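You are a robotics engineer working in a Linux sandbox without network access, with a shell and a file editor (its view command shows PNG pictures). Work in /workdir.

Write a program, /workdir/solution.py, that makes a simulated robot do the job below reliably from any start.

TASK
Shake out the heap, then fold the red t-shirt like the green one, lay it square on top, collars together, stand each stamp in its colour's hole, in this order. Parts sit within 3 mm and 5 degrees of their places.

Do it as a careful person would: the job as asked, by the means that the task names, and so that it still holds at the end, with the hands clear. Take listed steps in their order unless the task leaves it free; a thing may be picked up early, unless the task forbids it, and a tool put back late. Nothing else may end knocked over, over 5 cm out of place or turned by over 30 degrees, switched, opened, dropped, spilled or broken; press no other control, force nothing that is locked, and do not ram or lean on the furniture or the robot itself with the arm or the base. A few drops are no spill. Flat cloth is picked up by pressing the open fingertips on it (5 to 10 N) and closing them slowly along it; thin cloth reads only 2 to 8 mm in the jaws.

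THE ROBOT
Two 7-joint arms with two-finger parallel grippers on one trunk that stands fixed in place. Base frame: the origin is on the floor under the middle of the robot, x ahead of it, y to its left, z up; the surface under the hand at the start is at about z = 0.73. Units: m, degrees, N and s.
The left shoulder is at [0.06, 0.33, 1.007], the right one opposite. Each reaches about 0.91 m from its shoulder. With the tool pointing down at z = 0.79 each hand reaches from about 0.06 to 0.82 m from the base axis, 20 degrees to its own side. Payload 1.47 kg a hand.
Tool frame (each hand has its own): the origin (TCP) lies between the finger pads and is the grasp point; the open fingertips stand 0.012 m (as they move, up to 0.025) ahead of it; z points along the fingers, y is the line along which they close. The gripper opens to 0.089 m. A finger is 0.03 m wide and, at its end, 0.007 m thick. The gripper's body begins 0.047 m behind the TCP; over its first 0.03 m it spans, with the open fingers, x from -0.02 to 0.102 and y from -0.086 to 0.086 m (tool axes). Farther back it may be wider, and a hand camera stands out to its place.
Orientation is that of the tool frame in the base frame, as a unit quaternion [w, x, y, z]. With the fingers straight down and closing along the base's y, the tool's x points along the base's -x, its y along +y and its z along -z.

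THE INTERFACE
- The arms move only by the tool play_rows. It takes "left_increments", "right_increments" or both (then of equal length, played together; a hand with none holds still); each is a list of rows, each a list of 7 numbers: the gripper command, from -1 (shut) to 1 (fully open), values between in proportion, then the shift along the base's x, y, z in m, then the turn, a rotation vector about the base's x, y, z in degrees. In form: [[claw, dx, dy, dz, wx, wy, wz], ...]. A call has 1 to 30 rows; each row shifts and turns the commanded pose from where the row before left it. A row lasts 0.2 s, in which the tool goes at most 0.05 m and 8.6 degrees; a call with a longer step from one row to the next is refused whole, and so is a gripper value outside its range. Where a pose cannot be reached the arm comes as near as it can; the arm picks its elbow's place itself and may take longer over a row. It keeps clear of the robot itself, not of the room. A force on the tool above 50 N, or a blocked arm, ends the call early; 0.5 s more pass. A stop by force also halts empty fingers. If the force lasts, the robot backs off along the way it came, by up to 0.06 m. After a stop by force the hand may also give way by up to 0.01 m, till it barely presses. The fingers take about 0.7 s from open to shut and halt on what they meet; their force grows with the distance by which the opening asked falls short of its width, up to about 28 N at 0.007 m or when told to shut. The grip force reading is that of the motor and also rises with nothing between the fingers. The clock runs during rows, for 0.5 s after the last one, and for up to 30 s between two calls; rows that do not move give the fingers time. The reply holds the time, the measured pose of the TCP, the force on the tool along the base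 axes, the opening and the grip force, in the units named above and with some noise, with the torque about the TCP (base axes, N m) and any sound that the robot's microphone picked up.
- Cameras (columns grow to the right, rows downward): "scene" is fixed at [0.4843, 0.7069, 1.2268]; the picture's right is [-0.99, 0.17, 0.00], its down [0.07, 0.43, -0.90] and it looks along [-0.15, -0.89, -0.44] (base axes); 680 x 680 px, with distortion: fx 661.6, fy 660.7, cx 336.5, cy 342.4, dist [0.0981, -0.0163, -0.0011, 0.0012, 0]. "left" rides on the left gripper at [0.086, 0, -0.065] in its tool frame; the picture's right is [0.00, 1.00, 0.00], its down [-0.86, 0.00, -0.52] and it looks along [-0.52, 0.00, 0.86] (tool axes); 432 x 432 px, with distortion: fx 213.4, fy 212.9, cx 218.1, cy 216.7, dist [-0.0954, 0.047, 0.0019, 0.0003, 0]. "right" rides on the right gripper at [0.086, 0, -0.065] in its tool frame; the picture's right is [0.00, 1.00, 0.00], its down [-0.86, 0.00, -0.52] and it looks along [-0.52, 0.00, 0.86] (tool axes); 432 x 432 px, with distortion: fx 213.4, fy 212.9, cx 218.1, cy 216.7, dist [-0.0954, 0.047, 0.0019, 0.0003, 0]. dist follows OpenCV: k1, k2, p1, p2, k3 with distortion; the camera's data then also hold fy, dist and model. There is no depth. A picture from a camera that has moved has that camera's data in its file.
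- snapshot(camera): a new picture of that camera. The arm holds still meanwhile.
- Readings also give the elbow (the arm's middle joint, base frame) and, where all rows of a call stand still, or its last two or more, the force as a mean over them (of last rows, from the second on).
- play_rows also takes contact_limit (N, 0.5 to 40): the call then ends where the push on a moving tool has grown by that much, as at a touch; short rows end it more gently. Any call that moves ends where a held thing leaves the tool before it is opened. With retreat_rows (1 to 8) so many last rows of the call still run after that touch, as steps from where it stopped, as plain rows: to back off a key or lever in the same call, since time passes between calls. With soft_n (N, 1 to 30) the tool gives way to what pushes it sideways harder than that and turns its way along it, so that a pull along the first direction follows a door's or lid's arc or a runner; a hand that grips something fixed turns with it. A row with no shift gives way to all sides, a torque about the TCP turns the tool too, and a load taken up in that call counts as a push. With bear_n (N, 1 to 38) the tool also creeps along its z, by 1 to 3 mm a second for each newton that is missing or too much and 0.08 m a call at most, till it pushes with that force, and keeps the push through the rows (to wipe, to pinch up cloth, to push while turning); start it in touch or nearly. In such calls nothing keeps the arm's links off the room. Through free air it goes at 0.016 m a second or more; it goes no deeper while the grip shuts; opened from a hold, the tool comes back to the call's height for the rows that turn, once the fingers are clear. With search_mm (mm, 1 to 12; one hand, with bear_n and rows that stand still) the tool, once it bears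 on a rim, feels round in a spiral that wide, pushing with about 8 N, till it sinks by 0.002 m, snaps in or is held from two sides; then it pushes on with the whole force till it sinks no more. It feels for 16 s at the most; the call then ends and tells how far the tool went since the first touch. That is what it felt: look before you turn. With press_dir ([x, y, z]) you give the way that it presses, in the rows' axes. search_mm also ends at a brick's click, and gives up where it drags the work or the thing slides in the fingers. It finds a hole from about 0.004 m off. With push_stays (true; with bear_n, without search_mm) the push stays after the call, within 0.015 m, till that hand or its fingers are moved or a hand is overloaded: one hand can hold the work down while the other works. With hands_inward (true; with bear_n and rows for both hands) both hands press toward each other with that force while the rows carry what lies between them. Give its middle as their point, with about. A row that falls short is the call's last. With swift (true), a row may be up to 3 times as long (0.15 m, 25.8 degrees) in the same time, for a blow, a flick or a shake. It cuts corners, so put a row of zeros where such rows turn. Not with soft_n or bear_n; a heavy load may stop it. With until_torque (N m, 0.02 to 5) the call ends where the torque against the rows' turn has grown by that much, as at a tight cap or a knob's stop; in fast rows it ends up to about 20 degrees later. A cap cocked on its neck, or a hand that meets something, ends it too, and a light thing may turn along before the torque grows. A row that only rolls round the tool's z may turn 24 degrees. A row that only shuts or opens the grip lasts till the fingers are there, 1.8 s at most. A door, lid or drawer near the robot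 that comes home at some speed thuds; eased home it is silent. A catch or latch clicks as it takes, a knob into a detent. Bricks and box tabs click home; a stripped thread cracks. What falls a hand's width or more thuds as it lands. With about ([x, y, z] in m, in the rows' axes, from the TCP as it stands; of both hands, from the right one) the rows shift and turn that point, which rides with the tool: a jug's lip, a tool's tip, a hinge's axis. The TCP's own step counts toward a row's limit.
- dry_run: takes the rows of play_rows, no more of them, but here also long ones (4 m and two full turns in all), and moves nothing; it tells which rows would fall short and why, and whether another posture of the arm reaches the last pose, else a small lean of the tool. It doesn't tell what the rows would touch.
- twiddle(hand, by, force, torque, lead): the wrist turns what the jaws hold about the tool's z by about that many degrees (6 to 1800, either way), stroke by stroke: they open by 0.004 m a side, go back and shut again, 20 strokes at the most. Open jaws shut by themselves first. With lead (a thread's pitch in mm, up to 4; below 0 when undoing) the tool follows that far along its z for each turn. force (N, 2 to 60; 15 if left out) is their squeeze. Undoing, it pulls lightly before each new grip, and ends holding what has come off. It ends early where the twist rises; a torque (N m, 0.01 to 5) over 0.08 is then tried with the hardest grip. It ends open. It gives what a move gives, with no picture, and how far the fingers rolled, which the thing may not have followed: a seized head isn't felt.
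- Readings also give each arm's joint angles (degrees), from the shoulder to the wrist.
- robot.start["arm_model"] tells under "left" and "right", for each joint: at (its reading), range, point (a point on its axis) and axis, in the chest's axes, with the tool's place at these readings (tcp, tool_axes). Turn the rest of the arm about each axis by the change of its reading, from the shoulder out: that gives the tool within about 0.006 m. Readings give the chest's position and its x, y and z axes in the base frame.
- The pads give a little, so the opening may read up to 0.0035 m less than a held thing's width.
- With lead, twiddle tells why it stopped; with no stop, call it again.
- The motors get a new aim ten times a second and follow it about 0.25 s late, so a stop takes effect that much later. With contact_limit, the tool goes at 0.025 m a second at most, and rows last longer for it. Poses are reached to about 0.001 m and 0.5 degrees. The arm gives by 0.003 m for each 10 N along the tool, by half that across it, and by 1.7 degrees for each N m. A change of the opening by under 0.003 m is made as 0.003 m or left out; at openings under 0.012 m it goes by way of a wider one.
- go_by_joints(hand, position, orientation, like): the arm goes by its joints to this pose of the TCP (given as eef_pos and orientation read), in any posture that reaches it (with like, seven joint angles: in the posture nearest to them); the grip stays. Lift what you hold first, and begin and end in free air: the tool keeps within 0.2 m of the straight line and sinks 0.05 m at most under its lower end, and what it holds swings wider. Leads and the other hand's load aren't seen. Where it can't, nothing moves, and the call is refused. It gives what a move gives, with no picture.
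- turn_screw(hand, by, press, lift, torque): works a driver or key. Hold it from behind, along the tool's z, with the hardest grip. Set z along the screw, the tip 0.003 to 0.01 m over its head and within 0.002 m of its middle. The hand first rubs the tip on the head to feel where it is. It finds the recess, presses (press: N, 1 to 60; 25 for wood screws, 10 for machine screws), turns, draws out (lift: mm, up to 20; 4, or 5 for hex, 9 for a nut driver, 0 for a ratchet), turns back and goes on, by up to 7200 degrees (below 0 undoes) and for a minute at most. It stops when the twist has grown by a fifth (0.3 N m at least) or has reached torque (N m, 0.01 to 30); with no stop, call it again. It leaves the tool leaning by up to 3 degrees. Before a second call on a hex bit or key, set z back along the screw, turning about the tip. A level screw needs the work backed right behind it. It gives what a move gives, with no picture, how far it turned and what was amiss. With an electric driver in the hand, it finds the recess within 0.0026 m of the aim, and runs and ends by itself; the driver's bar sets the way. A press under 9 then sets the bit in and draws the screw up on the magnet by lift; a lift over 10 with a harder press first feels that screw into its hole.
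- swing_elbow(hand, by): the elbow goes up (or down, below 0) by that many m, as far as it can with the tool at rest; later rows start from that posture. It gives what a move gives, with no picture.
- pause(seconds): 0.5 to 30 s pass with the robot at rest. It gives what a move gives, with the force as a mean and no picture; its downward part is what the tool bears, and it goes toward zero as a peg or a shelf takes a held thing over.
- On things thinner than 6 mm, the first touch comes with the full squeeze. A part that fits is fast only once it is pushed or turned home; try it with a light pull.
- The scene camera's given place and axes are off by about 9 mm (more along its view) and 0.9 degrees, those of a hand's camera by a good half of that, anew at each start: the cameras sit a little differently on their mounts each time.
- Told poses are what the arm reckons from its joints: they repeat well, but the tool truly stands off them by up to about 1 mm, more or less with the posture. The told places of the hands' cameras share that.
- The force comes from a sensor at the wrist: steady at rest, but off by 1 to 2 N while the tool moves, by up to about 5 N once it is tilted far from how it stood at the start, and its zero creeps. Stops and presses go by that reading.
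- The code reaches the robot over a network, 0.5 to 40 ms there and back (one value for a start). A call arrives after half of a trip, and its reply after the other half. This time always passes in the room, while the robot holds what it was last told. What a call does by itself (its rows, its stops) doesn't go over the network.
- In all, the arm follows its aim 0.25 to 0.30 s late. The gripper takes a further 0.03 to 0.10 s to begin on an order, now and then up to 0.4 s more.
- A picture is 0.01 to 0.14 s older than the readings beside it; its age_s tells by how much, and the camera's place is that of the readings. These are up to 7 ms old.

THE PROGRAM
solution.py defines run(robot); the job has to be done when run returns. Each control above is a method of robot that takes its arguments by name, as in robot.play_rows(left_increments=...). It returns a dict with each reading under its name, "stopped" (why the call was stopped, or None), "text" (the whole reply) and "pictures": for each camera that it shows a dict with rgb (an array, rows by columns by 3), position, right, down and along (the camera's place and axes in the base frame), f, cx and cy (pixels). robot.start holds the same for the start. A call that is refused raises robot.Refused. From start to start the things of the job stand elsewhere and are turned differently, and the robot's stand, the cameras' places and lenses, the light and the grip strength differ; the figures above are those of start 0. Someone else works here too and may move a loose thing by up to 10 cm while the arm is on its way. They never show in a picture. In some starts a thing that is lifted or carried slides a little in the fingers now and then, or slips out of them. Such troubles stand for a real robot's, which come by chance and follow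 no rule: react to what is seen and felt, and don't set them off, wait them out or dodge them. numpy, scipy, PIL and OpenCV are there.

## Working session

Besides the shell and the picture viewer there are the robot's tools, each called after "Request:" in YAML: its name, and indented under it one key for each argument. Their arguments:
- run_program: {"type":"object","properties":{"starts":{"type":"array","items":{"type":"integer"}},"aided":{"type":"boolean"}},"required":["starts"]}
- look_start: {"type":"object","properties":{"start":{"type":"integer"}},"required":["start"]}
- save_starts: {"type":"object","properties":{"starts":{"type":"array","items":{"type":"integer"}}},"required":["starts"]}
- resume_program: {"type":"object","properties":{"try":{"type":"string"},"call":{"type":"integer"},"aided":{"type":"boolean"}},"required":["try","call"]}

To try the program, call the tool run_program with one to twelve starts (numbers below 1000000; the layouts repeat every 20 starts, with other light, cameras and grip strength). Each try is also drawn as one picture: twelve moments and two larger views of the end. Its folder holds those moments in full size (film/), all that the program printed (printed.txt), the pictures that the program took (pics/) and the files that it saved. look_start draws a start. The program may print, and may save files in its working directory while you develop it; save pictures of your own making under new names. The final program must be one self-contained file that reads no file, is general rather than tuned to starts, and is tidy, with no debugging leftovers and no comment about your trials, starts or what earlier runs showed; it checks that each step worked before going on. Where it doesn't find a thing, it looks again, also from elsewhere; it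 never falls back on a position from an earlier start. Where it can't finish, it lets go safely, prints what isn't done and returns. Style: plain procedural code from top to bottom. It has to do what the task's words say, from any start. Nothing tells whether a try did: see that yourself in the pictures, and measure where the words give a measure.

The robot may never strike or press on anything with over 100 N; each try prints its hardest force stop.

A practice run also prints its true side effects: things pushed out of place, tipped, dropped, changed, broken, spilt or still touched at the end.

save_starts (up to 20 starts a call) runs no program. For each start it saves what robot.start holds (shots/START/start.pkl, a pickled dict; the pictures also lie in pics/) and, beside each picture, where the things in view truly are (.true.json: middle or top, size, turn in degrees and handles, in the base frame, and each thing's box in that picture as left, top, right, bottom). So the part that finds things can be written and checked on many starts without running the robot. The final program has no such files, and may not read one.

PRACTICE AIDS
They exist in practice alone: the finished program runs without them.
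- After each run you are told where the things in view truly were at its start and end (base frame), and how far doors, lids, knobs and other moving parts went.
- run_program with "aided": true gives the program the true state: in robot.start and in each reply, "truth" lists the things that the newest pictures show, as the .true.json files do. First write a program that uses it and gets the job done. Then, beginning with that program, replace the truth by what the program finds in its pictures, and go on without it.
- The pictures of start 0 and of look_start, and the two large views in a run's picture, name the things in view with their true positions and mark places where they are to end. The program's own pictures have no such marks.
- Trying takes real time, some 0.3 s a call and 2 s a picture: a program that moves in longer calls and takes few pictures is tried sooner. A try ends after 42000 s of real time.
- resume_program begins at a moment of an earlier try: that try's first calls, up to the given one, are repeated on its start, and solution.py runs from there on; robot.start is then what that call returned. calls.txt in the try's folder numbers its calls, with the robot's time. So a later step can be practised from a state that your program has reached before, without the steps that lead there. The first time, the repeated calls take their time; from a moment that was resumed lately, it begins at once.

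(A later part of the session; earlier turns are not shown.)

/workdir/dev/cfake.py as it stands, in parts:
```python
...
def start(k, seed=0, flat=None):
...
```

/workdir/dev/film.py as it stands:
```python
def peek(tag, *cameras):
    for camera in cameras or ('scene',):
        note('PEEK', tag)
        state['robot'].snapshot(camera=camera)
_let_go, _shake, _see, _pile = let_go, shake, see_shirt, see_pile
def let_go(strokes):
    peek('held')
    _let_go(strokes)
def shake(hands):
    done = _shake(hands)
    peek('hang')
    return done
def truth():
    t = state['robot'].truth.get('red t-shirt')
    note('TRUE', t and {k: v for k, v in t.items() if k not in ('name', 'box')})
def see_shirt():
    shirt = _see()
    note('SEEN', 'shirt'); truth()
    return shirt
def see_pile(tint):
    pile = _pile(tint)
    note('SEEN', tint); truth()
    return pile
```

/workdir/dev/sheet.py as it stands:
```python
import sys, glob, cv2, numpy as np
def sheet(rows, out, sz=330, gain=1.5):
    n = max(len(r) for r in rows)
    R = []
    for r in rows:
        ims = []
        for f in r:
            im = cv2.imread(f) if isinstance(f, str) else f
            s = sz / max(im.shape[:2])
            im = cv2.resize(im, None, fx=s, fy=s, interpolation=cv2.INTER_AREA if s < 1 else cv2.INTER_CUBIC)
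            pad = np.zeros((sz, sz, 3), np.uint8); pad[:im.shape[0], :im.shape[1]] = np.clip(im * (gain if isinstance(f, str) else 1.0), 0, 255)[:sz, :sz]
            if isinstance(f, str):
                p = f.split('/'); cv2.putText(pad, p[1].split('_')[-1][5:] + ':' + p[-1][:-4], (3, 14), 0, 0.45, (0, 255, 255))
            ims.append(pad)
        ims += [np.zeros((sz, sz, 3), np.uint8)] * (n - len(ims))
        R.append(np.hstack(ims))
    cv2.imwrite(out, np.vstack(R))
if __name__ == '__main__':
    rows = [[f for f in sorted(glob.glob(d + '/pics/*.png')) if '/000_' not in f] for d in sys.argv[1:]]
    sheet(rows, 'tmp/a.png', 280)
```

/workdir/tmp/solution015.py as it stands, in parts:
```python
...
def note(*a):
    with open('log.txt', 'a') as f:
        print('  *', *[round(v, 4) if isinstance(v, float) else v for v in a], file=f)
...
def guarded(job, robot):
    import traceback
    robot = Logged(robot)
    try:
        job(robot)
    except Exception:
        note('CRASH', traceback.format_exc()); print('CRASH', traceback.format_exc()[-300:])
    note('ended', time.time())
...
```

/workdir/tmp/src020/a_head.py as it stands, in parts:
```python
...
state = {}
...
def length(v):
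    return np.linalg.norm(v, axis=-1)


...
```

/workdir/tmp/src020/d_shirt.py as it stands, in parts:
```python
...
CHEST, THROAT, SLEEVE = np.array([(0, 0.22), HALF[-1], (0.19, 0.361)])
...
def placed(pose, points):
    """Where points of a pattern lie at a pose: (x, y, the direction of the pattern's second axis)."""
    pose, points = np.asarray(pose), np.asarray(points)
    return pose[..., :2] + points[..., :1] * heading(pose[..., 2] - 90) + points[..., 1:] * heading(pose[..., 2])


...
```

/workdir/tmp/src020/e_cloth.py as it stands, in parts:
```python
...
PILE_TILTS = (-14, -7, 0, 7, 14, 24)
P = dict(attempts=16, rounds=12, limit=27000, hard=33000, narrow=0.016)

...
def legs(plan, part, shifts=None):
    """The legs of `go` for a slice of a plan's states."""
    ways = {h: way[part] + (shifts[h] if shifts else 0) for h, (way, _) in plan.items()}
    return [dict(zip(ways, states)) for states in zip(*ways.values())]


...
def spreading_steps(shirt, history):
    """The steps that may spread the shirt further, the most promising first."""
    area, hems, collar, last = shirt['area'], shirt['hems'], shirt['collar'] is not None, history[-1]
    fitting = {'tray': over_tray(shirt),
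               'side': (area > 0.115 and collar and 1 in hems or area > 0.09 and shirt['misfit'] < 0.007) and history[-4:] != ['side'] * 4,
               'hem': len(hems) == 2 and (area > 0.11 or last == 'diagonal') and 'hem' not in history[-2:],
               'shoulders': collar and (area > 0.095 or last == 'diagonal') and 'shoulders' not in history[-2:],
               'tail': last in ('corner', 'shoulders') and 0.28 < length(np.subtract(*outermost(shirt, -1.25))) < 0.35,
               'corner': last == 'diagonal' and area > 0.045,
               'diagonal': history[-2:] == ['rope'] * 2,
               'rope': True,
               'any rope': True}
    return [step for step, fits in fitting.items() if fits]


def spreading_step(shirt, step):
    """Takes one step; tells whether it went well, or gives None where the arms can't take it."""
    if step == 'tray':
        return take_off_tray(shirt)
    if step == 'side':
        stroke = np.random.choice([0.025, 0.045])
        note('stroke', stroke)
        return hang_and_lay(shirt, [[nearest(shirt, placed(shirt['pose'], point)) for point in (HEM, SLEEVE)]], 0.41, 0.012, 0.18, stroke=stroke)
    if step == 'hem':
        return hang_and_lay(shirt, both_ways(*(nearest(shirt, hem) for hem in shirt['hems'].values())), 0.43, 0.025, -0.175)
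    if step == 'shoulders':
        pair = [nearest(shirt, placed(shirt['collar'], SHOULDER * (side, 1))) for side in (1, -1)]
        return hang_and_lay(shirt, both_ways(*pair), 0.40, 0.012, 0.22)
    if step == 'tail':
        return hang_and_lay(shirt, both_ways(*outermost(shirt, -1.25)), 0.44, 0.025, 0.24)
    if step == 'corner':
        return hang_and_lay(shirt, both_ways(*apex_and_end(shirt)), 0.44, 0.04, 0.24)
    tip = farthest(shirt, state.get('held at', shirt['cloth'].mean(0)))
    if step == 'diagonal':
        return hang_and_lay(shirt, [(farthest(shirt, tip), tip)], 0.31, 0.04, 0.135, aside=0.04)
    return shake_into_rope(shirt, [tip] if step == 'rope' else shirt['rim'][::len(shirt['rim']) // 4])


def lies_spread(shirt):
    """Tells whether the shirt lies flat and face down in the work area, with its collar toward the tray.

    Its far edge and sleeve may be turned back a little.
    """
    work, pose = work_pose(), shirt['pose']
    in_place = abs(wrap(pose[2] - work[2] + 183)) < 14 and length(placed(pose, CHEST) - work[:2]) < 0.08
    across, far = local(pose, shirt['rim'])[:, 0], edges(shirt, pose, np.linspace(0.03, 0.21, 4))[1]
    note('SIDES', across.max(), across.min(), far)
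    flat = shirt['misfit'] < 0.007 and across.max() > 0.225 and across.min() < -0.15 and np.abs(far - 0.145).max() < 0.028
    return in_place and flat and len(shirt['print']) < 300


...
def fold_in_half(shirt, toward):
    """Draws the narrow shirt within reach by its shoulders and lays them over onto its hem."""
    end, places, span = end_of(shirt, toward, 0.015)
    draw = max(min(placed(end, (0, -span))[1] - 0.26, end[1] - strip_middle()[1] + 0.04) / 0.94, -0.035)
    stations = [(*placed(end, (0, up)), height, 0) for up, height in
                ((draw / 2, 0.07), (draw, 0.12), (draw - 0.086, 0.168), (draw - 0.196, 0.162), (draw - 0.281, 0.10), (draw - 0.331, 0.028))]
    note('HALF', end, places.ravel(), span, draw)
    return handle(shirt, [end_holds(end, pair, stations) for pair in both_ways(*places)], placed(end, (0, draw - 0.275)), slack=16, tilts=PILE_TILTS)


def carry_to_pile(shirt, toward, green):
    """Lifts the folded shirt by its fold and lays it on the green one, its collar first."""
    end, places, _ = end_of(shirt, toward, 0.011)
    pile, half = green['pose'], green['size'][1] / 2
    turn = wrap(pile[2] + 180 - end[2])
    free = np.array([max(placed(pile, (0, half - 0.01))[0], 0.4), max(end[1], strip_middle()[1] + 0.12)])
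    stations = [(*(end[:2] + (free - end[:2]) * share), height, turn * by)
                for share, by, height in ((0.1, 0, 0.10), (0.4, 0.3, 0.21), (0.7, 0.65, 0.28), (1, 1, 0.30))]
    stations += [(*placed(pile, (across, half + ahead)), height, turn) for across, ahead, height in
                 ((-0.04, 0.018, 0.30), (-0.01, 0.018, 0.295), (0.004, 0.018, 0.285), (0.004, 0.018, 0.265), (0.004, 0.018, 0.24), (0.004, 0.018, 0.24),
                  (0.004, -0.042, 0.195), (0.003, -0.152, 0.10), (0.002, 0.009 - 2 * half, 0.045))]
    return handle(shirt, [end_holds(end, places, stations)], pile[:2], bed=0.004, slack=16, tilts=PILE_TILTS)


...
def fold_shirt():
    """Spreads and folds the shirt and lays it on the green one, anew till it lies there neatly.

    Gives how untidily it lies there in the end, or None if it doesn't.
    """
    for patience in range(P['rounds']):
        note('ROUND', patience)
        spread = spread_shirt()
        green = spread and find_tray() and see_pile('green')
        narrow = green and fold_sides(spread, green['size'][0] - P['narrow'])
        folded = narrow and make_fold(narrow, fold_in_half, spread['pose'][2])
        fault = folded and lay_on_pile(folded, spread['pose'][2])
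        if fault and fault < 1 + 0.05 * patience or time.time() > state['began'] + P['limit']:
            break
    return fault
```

View /workdir/tmp/a.png

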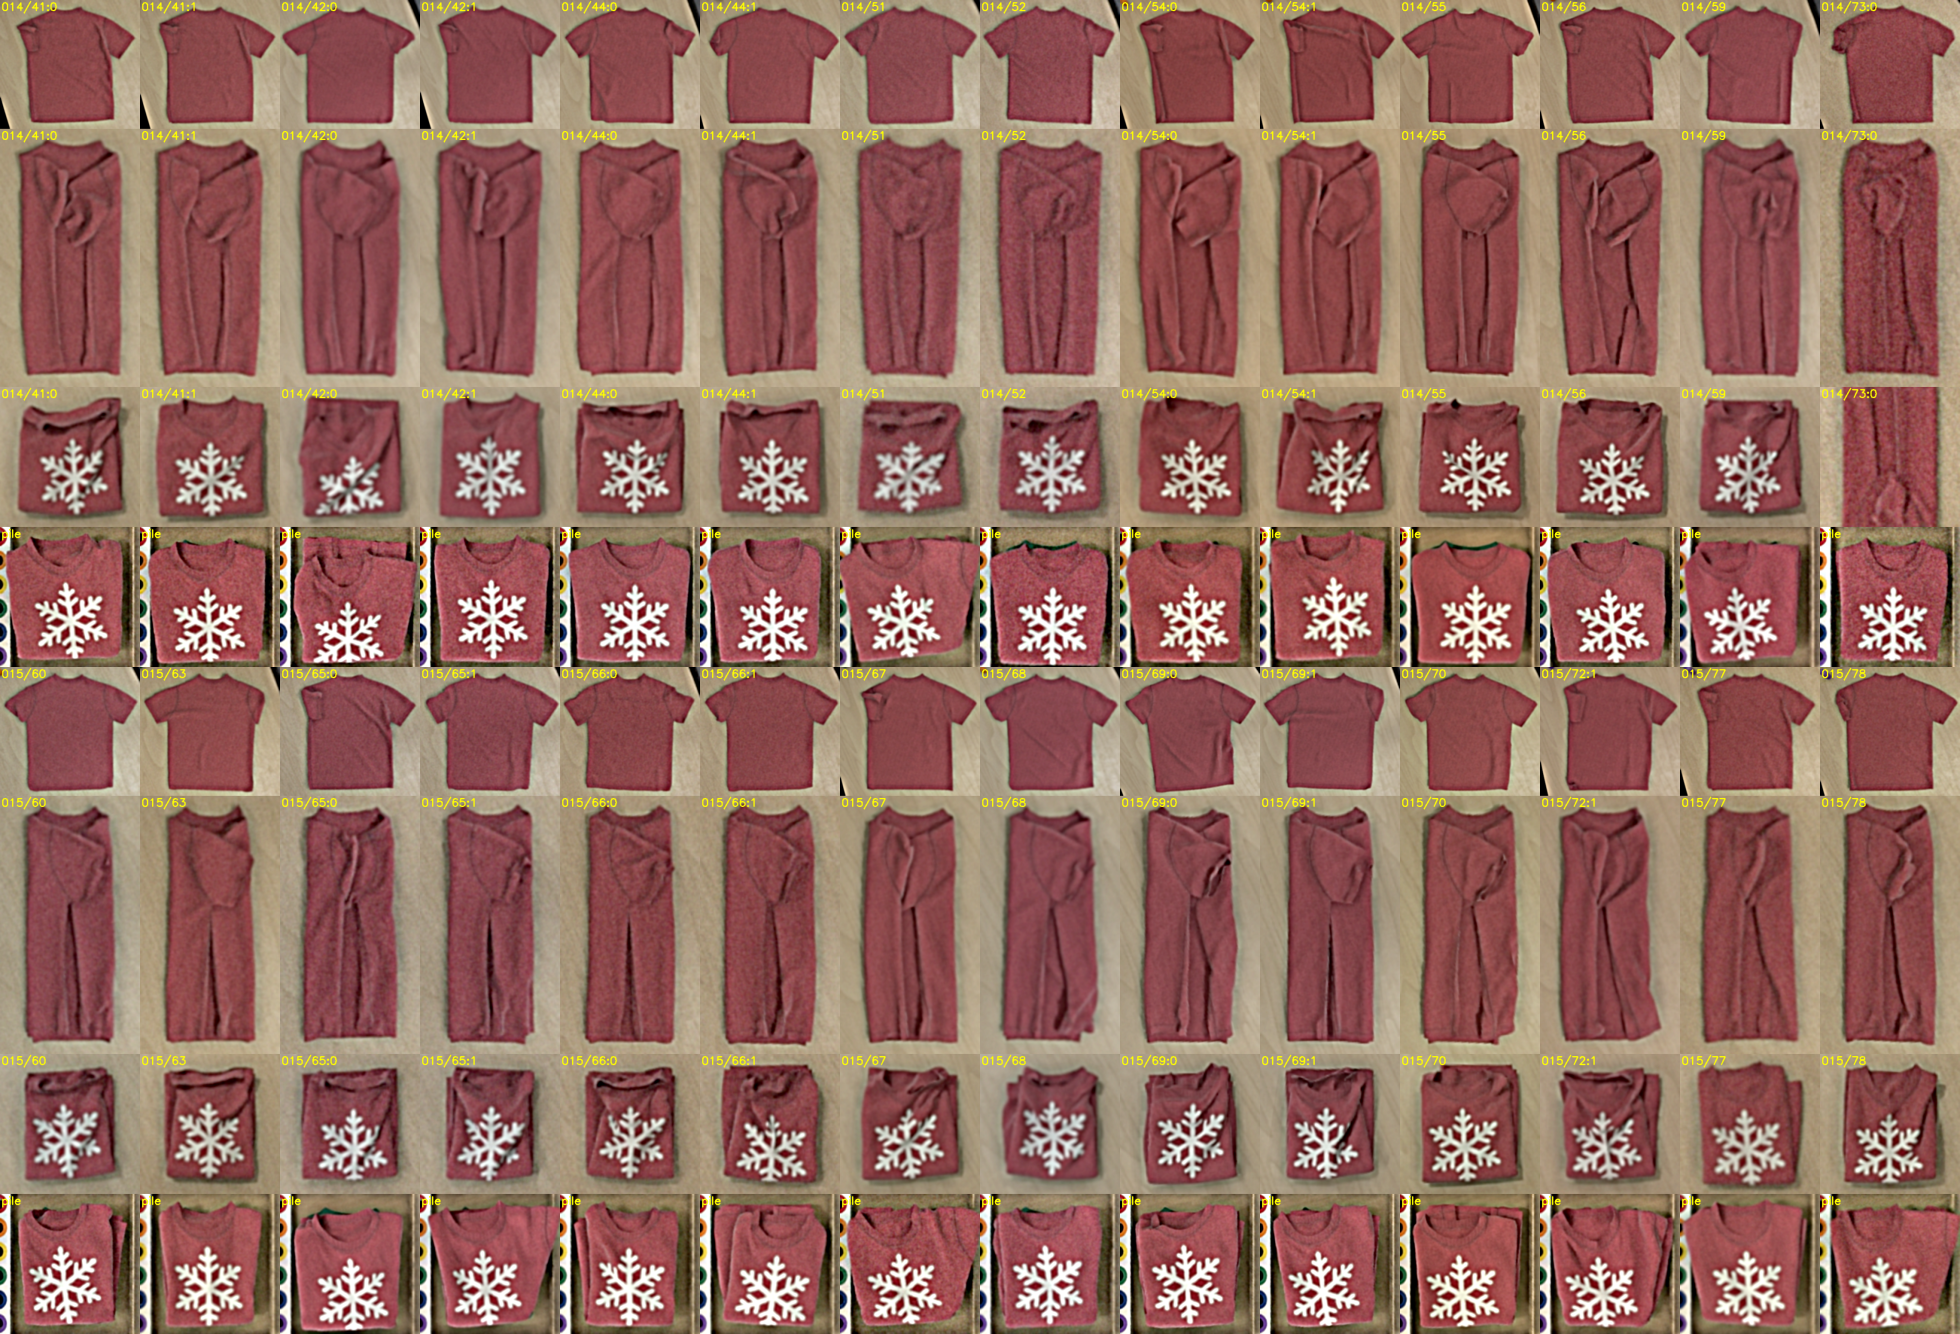

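```bash
cd /workdir; ls runs/020_start87 runs/020_start87/film | head -40; cat runs/020_start87/printed.txt | cut -c1-600 | head -30; cat dev/off.py; cat dev/cfake.py | head -80
```

```text
runs/020_start87:
calls.pkl
calls.txt
film
film.png
log.txt
pics
printed.txt
solution.py

runs/020_start87/film:
00_0s.png
01_80s.png
02_149s.png
03_220s.png
04_324s.png
05_449s.png
06_547s.png
07_628s.png
08_723s.png
09_828s.png
10_932s.png
11_1086s.png
Done: the red t-shirt lies folded on the green one and the stamps stand in their holes.
"""Offline access to the program's functions and to saved pictures."""
import sys, glob, json, pickle, os
sys.path.insert(0, '/workdir/dev')
import numpy as np, cv2
np.set_printoptions(precision=4, suppress=True, linewidth=220)
def note(*a, **k): pass
for _f in sorted(glob.glob('/workdir/src/*.py')):
    exec(compile(open(_f).read(), _f, 'exec'))
from sheet import sheet
def load(path, mount=np.zeros(6)):
    path = path[:-4] if path.endswith('.png') else path
    p = json.load(open(path + '.json'))
    p = {k: (np.array(v) if isinstance(v, list) else v) for k, v in p.items()}
    p['rgb'] = cv2.imread(path + '.png')[:, :, ::-1].copy()
    p['told'] = p['position'], np.array([p['right'], p['down'], p['along']])
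    return corrected(p, mount)
def bgr(rgb, gain=None):
    gain = gain or 130 / max(np.percentile(rgb.max(-1), 70), 1)
    return np.clip(rgb[..., ::-1] * gain, 0, 255).astype(np.uint8).copy()
def calls(d):
    f = open(d + '/calls.pkl', 'rb'); out = []
    while True:
        try: out.append(pickle.load(f))
        except EOFError: return out
def shots(d):
    """{call number: picture as the program had it (with 'truth')}"""
    cs = calls(d); files = [f for f in sorted(glob.glob(d + '/pics/*.png'), key=lambda f: int(os.path.basename(f).split('_')[0])) if '/000_' not in f]
    out = {}
    snaps = [(i + 1, c) for i, c in enumerate(cs) if c[0] == 'snapshot']
    for (n, c), f in zip(snaps, files):
        cam = c[1]['camera']; st = c[3]
        p = load(f, st['mount'].get(cam, np.zeros(6))); p['white'] = (st['white'] or {}).get(cam); p['cam'] = cam
        p['truth'] = {t['name']: t for t in c[2].get('truth', [])}; p['rings'] = st['rings']
        out[n] = p
    return out
def use_model(k):
    st = pickle.load(open(f'/workdir/shots/{k % 20}/start.pkl', 'rb'))
    state.update(reply=st, model=st['arm_model'], chest=np.array(st['chest position']), wall=-0.48 - 0.2 * (k % 20 == 13))
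    state['aim'] = {h: measured(h, at(yaw=0, width=WIDE)) for h in HANDS}
    return st
"""Kinematic robot + a crude one-layer cloth + flat-shaded pictures: for code paths only."""
import sys; sys.path.insert(0, '/workdir/dev')
import off
from kfake import *
from scipy.spatial import Delaunay
WHITE = np.array([200., 195, 185])
def paint(t, v=0.55): return tuple(float(x) for x in np.array(dict(zip(COLOURS, TINTS), wood=WOOD, white=np.ones(3) / 3)[t]) * 3 * WHITE * v)
class CFake(KFake):
    def __init__(s, k, seed=0, flat=None):
        super().__init__(k)
        s.dy = -0.2 * (k == 13); rng = np.random.default_rng(seed)
        rim = along(np.r_[OUTLINE, OUTLINE[:1]], 0.02); poly = OUTLINE.astype(np.float32)
        G = grid((-0.24, 0.0), (0.25, 0.44), 0.02).reshape(-1, 2)
        G = G[[cv2.pointPolygonTest(poly, tuple(map(float, p)), True) > 0.011 for p in G]]
        s.uv = np.r_[rim, G]; T = Delaunay(s.uv + rng.normal(0, 1e-5, s.uv.shape)).simplices
        s.T = T[[cv2.pointPolygonTest(poly, tuple(map(float, p)), True) > 0.0005 for p in s.uv[T].mean(1)]]
        E = np.unique(np.sort(np.r_[s.T[:, :2], s.T[:, 1:], s.T[:, ::2]], 1), axis=0)
        n = len(s.uv); s.E = E; s.L = length(s.uv[E[:, 0]] - s.uv[E[:, 1]])
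        D = np.zeros((len(E), n)); D[np.arange(len(E)), E[:, 0]] = 1; D[np.arange(len(E)), E[:, 1]] = -1
        import scipy.sparse as sp
        s.k = 150.; s.Dt = sp.csr_matrix(D.T); s.A = np.eye(n) + s.k * D.T @ D
        s.pins = {}; s.factor()
        if flat is not None:
            s.x = np.c_[placed(flat, s.uv), np.full(n, TABLE)]
        else:
            p = s.uv - (0, 0.2)
            for _ in range(3):
                d = heading(rng.uniform(0, 360)); c = np.median(p @ d); p = p - 2 * np.maximum(p @ d - c - 0.02, 0)[:, None] * d
            s.x = np.c_[p - p.mean(0) + (0.42, 0.155 + s.dy), np.full(n, TABLE)]
        s.v = np.zeros((n, 3)); s.awake = 0; s.cost = 0; s.film = []; s.prev = {}
    def factor(s):
        s.idx = np.concatenate([p[0] for p in s.pins.values()] + [np.zeros(0, int)]).astype(int)
        A = s.A.copy(); A[s.idx, s.idx] += 3000; s.inv = np.linalg.inv(A).astype(np.float32)
    def force(s, h): return 0
    def width(s, h): return s.w[h] if s.w[h] > 0.005 else 0.004 * (h in s.pins)
    def row(s, kw):
        for h in HANDS:
            if s.w[h] < 0.005 and s.prev.get(h, (0, 0, 1))[2] >= 0.005:
                q = s.R[h].inv().apply(s.x - s.p[h])
                idx = np.where((np.abs(q[:, 0]) < 0.017) & (np.abs(q[:, 1]) < 0.019) & (q[:, 2] < 0.04) & (q[:, 2] > 0))[0]
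                if len(idx): s.pins[h] = idx, q[idx] * (1, 0.9, 1); s.factor()
            if s.w[h] > 0.005 and h in s.pins: del s.pins[h]; s.factor()
        now = {h: s.R[h].apply(q) + s.p[h] for h, (i, q) in s.pins.items()}
        s.awake = 6 if s.pins else s.awake - 1
        if s.awake > 0:
            s.cost += 0.2; goal = np.concatenate(list(now.values()) + [np.zeros((0, 3))]); was = s.x[s.idx].copy(); N = 12; dt = 0.2 / N
            for i in range(N):
                y = s.x + dt * s.v * 0.95 + (0, 0, -9.8 * dt * dt); x = y.copy(); tgt = was + (goal - was) * (i + 1) / N; f = np.zeros_like(x)
                for it in range(8):
                    d = x[s.E[:, 0]] - x[s.E[:, 1]]; l = length(d) + 1e-9
                    b = y + f + s.k * (s.Dt @ (d * (s.L / l)[:, None])); b[s.idx] += 3000 * tgt
                    x = s.x + s.inv @ (b - s.A @ s.x - np.bincount(s.idx, minlength=len(x))[:, None] * 3000 * s.x).astype(np.float32)
                    f[:, 2] = np.maximum(f[:, 2] + (TABLE - x[:, 2]) * 1.0, 0)
                    t = f[:, :2] - (x - s.x)[:, :2]; f[:, :2] = t * np.minimum(1, 0.6 * f[:, 2] / (length(t) + 1e-12))[:, None]
                x[:, 2] = np.maximum(x[:, 2], TABLE)
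                s.v = (x - s.x) / dt; s.x = x
        else: s.v *= 0
        s.prev = {h: (0, 0, s.w[h]) for h in HANDS}
        if kw.get('contact_limit') and len(s.pins) == 2:
            m = [s.uv[s.pins[h][0]].mean(0) for h in HANDS]
            if length(now['left'].mean(0) - now['right'].mean(0)) > length(m[0] - m[1]): return 'touch'
    def snapshot(s, camera):
        p = s.camera(camera); p['place'] = p['position']; p['axes'] = np.array([p['right'], p['down'], p['along']])
        im = np.zeros((432, 432, 3), np.uint8); im[:] = paint('wood')
        def fill(xy, z, col):
            px = project(p, xy, z)
            if px.min() > -2000: cv2.fillPoly(im, [np.round(px * 16).astype(np.int32)], col, cv2.LINE_AA, 4)
        box = lambda c, a, b: along(np.array(c) + np.array([(-a, -b), (a, -b), (a, b), (-a, b), (-a, -b)]), 0.02)
        disc = lambda c, r: np.array(c) + r * heading(np.arange(0, 360, 10))
        fill(box((0.367, -0.128 + s.dy), 0.145, 0.025), STRIP_Z, paint('white', 1))
        for i, c in enumerate(COLOURS): fill(disc((0.482 - 0.0462 * i, -0.128 + s.dy), 0.02), STRIP_Z, paint(c))
        fill(box((0.367, -0.268 + s.dy), 0.108, 0.088), STRIP_Z - 0.004, paint('green')); fill(disc((0.325, -0.268 + s.dy), 0.04), STRIP_Z, paint('white', 1))
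        X = s.x[s.T]; U = s.uv[s.T]
        cr = lambda a: (a[:, 1, 0] - a[:, 0, 0]) * (a[:, 2, 1] - a[:, 0, 1]) - (a[:, 1, 1] - a[:, 0, 1]) * (a[:, 2, 0] - a[:, 0, 0])
        front = cr(X) * cr(U) < 0; flake = front & (length(U.mean(1) - (0, 0.26)) < 0.045)
        for i in np.argsort(flake): fill(X[i, :, :2], X[i, :, 2] + 0.004, paint('white', 1) if flake[i] else paint('red', 0.5 if front[i] else 0.35))
        for side in (1, -1):
            c = np.array([(a, side * (s.w[camera] / 2 + b), c) for a in (-0.015, 0.015) for b in (0, 0.012) for c in (-0.03, 0.018)])
            c = s.R[camera].apply(c) + s.p[camera]; px = project(p, c[:, :2], c[:, 2]); px = px[px.min(1) > -2000]
            if len(px) > 2: cv2.fillConvexPoly(im, cv2.convexHull(px.astype(np.int32)), (25, 25, 25))
```

```bash
cd /workdir; python3 - <<'E'
import re
p='src/e_cloth.py'; s=open(p).read()
def sub(a,b):
    global s
    assert s.count(a)==1,(s.count(a),a); s=s.replace(a,b)
sub("""    area, hems, collar, last = shirt['area'], shirt['hems'], shirt['collar'] is not None, history[-1]
""","""    area, hems, collar, last = shirt['area'], shirt['hems'], shirt['collar'] is not None, history[-1]
    fresh = {step: step != last and history[-4:].count(step) < 2 for step in ('side', 'hem', 'shoulders')}
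    to_turn_over = len(shirt['print']) > 300 and history[-2:] != ['side'] * 2
""")
sub("and history[-4:] != ['side'] * 4,","and (fresh['side'] or to_turn_over),")
sub("and 'hem' not in history[-2:],","and fresh['hem'],")
sub("and 'shoulders' not in history[-2:],","and fresh['shoulders'],")
sub("""        stroke = np.random.choice([0.025, 0.045])
        note('stroke', stroke)
""","")
sub("0.41, 0.012, 0.18, stroke=stroke)","0.41, 0.012, 0.18, stroke=0.045)")
sub("length(placed(pose, CHEST) - work[:2]) < 0.08","length(placed(pose, CHEST) - work[:2]) < 0.13")
sub("np.abs(far - 0.145).max() < 0.028","np.abs(far - 0.143).max() < 0.03")
sub("""    stations = [(*placed(end, (0, up)), height, 0) for up, height in
                ((draw / 2, 0.07), (draw, 0.12), (draw - 0.086, 0.168), (draw - 0.196, 0.162), (draw - 0.281, 0.10), (draw - 0.331, 0.028))]
    note('HALF', end, places.ravel(), span, draw)
""","""    arc, stroke = np.random.choice(list(P['arcs'])), np.random.choice([0.025, 0.045])
    stations = [(*placed(end, (0, up)), height, 0) for up, height in {
        'H': ((draw / 2, 0.07), (draw, 0.12), (draw - 0.086, 0.168), (draw - 0.196, 0.162), (draw - 0.281, 0.10), (draw - 0.331, 0.028)),
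        'L': ((draw / 2, 0.05), (draw, 0.06), (draw - 0.09, 0.08), (draw - 0.2, 0.08), (draw - 0.31, 0.06), (draw - 0.362, 0.028))}[arc]]
    note('HALF', arc, stroke, end, places.ravel(), span, draw)
""")
sub("placed(end, (0, draw - 0.275)), slack=16, tilts=PILE_TILTS)","placed(end, (0, draw - 0.29)), stroke=stroke, slack=16, tilts=PILE_TILTS)")
sub("""                 ((-0.04, 0.018, 0.30), (-0.01, 0.018, 0.295), (0.004, 0.018, 0.285), (0.004, 0.018, 0.265), (0.004, 0.018, 0.24), (0.004, 0.018, 0.24),
                  (0.004, -0.042, 0.195), (0.003, -0.152, 0.10), (0.002, 0.009 - 2 * half, 0.045))]""",
"""                 ((-0.04, 0.011, 0.30), (-0.012, 0.011, 0.295), (0, 0.011, 0.285), (0, 0.011, 0.265), (0, 0.011, 0.24), (0, 0.011, 0.24),
                  (0, -0.049, 0.195), (0, -0.159, 0.10), (0, 0.002 - 2 * half, 0.045))]""")
sub("narrow=0.016)","narrow=0.016, arcs='HL', accept=1)")
sub("fault < 1 + 0.05 * patience","fault < P['accept'] + 0.05 * patience")
sub("attempts=16","attempts=20")
open(p,'w').write(s)
E
cat > dev/film2.py <<'E'
_go, _half, _carry = go, fold_in_half, carry_to_pile
def go(*legs, **options):
    marks = state.get('marks')
    if not marks or len(legs) < 6:
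        return _go(*legs, **options)
    state['marks'] = None
    for a, b in zip([0] + marks, marks + [len(legs)]):
        if not _go(*legs[a:b], **options):
            return False
        if b < len(legs):
            peek('mid')
    return True
def fold_in_half(*a):
    state['marks'] = [3, 5]
    done = _half(*a); state['marks'] = None
    return done
def carry_to_pile(*a):
    state['marks'] = [4]
    done = _carry(*a); state['marks'] = None
    return done
E
cat > dev/m_piles.py <<'E'
def stand_stamps():
    return []
_run = run
def run(robot):
    P.update(limit=4600, hard=5600, accept=0)
    np.random.seed(int(1e4 * abs(robot.start['left_eef_pos'][0] + 3 * robot.start['right_eef_pos'][1])) + int(time.time()) % 1000)
    guarded(_run, robot)
E
sed -n 80,140p dev/cfake.py; grep -n "def survey" -B2 -A3 src/d_shirt.py >/dev/null; time P="dict(rounds=1,arcs='L')" python3 dev/cfake.py 0 1 0.4 0.3 340 2>&1 | tail -30 | cut -c1-250
```

```text
            if len(px) > 2: cv2.fillConvexPoly(im, cv2.convexHull(px.astype(np.int32)), (25, 25, 25))
        p['rgb'] = im
        if s.p[camera][2] > 1.0: s.film.append(im[..., ::-1].copy())
        return dict(pictures={camera: p})
def start(k, seed=0, flat=None):
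    r = CFake(k, seed, flat); st = r.start
    state.clear(); state.update(model=st['arm_model'], chest=np.array(st['chest position']))
    state.update(robot=r, reply=r.reply(), model=st['arm_model'], chest=np.array(st['chest position']), mount={h: np.zeros(6) for h in HANDS},
                 white={h: WHITE for h in HANDS}, wall=-0.484 + r.dy, began=time.time(), grips=[],
                 rings={c: np.array((0.482 - 0.0462 * i, -0.128 + r.dy)) for i, c in enumerate(COLOURS)})
    state['aim'] = {h: measured(h, at(yaw=0, width=WIDE)) for h in HANDS}
    for h in HANDS:
        swing(h, *home(h))
    return r
def verbose(*a):
    print(*[round(v, 4) if isinstance(v, float) else v for v in a], flush=True)
if __name__ == '__main__':
    k, seed = int(sys.argv[1]), int(sys.argv[2])
    show = ('SHIRT', 'STEP', 'FOLDED', 'PILE', 'LAID', 'stretched', 'option', 'ROUND', 'SIDES')
    off.note = lambda *a: verbose(*(a[:3] if a[0] == 'option' else a)) if a[0] in show else None
    flat = [float(v) for v in sys.argv[3:]] or None
    P.update(eval(os.environ.get('P', '{}')))
    r = start(k, seed, flat); t = time.time()
    da = off.spreading_step
    def cheat(shirt, step):
        ok = da(shirt, step)
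        if ok and step in ('side', 'hem', 'shoulders'):
            x = r.x[:, :2] - r.x[:, :2].mean(0); fits = []
            for m in (1, -1):
                u = (r.uv - r.uv.mean(0)) * (m, 1)
                th = np.degrees(np.arctan2((u[:, 0] * x[:, 1] - u[:, 1] * x[:, 0]).sum(), (u * x).sum())) + 90
                fits.append(placed((*r.x[:, :2].mean(0), th), u))
            r.x[:, :2] = min(fits, key=lambda f: length(f - r.x[:, :2]).mean())
        return ok
    off.spreading_step = cheat
    try: fold_shirt()
    finally:
        print('cloth s', round(r.cost), 'robot s', round(r.r['t']), 'real', round(time.time() - t), 'worst', np.min(r.worst, 0)[:3], np.max(r.worst, 0)[3])
        sheet([r.film[i:i + 7] for i in range(0, len(r.film), 7)], '/workdir/tmp/f%d.png' % seed, 260)
ROUND 0
SHIRT 0  area 0.1498 print 0 [  0.3972   0.2985 -19.3886] misfit 0.0016477032 hems [1, -1] collar True
option 0.0255 0.107
stretched 0.3541
   !! [-0.006  0.036  0.198  0.001] ['go_home', 'let_go', 'handle'] [0.7766 0.3187 0.87  ] [ 0.6542 -0.0131  0.87  ] [[-1. 69.  8. 25. -7. 86. 32.]] [[ 35.  47. -11.  64.   9.  69.  72.]]
STEP side True
SHIRT 1 side area 0.1503 print 1628 [   0.6242    0.4038 -118.8043] misfit 0.0019184144 hems [1, -1] collar True
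SIDES 0.2435 -0.2453 [0.1621 0.1618 0.1623 0.1611]
option 0.0348 0.1183
stretched 0.351
STEP side True
SHIRT 2 side area 0.15 print 0 [   0.626     0.4006 -118.5684] misfit 0.0017769329 hems [1, -1] collar True
SIDES 0.2433 -0.2428 [0.1624 0.1611 0.1604 0.1589]
option 0.0176 0.0847
STEP fold True
FOLDED 1 [   0.6227    0.4034 -117.3908] 0.0016117856 [ 0.0005  0.0005  0.0005  0.0013  0.0022  0.0004 -0.0005]
option 0.04 0.1262
STEP fold True
FOLDED 2 (array([   0.5198,    0.209 , -118.503 ]), array([0.1676, 0.4423])) [-0.0006  0.0011  0.002   0.0003  0.0003  0.0003  0.0029] 0
option 0.0275 0.0693
option -0.0468 -1.001
   !! [ 0.05  -0.003  0.037  0.003] ['let_go', 'handle', 'fold_in_half'] [0.4938 0.2937 0.7842] [0.6023 0.2299 0.7846] [[  97.  -64.  -97.  140.  -84.   54. -153.]] [[ 49.  76. -24.  33.  42.  63.  74.]]
   !! [ 0.042 -0.006  0.038  0.001] ['go_home', 'let_go', 'handle'] [0.4938 0.2937 0.8271] [0.6023 0.2299 0.8273] [[  93.  -62.  -89.  140.  -77.   57. -156.]] [[ 47.  76. -24.  25.  40.  70.  77.]]
STEP half True
FOLDED 3 (array([  0.5005,   0.1746, 241.7551]), array([0.1682, 0.2257])) 1641
PILE [ 0.3665 -0.268  -0.063 ] [0.1802 0.2202]
option 0.0105 0.0593
STEP pile True
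LAID [0.89 1.07 1.31 1.07 1.15 1.46 0.9 ] [-0.0021 -0.0142 -0.0001 -0.0061] [0.172  0.2109] [-0.0022 -0.032 ]
cloth s 41 robot s 276 real 19 worst [-0.0059 -0.0057  0.0356] 0.006598889844787093
real	0m19.206s
user	0m19.421s
sys	0m1.156s
```

```bash
cd /workdir; python3 - <<'E'
p='src/e_cloth.py'; s=open(p).read()
a="""    stations = [(*placed(end, (0, up)), height, 0) for up, height in {"""
assert s.count(a)==1
s=s.replace(a,"    draw += 0.03 * (arc == 'L')\n"+a)
open(p,'w').write(s)
E
for k in 0 13; do P="dict(rounds=1,arcs='L')" python3 dev/cfake.py $k 1 0.4 0.3 340 2>&1 | grep -A12 'FOLDED 2' | cut -c1-250; done; dev/build.sh dev/film.py dev/film2.py dev/m_piles.py && rm -rf tmp/src021 && cp -r src tmp/src021
```

```text
FOLDED 2 (array([   0.5198,    0.209 , -118.503 ]), array([0.1676, 0.4423])) [-0.0006  0.0011  0.002   0.0003  0.0003  0.0003  0.0029] 0
option 0.0126 0.0482
option -0.0467 -1.0062
   !! [ 0.035 -0.005  0.039  0.004] ['let_go', 'handle', 'fold_in_half'] [0.4792 0.2669 0.7842] [0.5901 0.2055 0.7843] [[  98.  -63.  -97.  141.  -83.   52. -158.]] [[ 47.  77. -25.  29.  40.  73.  76.]]
   !! [ 0.026 -0.006  0.037  0.005] ['go_home', 'let_go', 'handle'] [0.4792 0.2669 0.8271] [0.5901 0.2055 0.8272] [[  95.  -61.  -89.  142.  -75.   55. -161.]] [[ 46.  75. -23.  26.  37.  77.  78.]]
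STEP half True
FOLDED 3 (array([   0.4855,    0.1473, -118.8551]), array([0.1667, 0.2267])) 1630
PILE [ 0.3665 -0.268  -0.063 ] [0.1802 0.2202]
option 0.0122 0.0649
STEP pile True
LAID [ 1.13  1.38  1.01  1.19  2.26  1.35 -0.04] [-0.0001 -0.0181  0.0179  0.006 ] [0.1986 0.2056] [-0.0019 -0.0296]
cloth s 41 robot s 275 real 21 worst [-0.0059 -0.0058  0.0363] 0.009728808796475103
FOLDED 2 (array([   0.5188,    0.2071, -118.7101]), array([0.1684, 0.4426])) [-0.0012 -0.0012 -0.0004 -0.0021 -0.0012 -0.0021 -0.0021] 0
option 0.0107 0.0505
option -0.0585 -0.9933
   !! [ 0.036 -0.005  0.041  0.004] ['let_go', 'handle', 'fold_in_half'] [0.4773 0.2635 0.7842] [0.5898 0.2012 0.7843] [[  98.  -63.  -97.  142.  -83.   52. -158.]] [[40. 75.  3. 29. 12. 71. 82.]]
   !! [ 0.027 -0.004  0.039  0.007] ['go_home', 'let_go', 'handle'] [0.4773 0.2635 0.8271] [0.5898 0.2012 0.8271] [[  95.  -61.  -88.  142.  -75.   55. -161.]] [[40. 71.  4. 31. 11. 73. 83.]]
STEP half True
FOLDED 3 (array([  0.501 ,   0.1738, 241.5099]), array([0.1686, 0.2465])) 1229
PILE [ 0.3674 -0.468   0.7164] [0.1827 0.2205]
option 0.0138 0.0508
STEP pile True
LAID [0.71 0.91 0.18 1.37 1.06 1.77 1.1 ] [ 0.0032 -0.0114  0.0028  0.0039] [0.188 0.214] [-0.0065 -0.0384]
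cloth s 42 robot s 283 real 21 worst [-0.0058 -0.0048  0.0266] 0.011800511443835069
```

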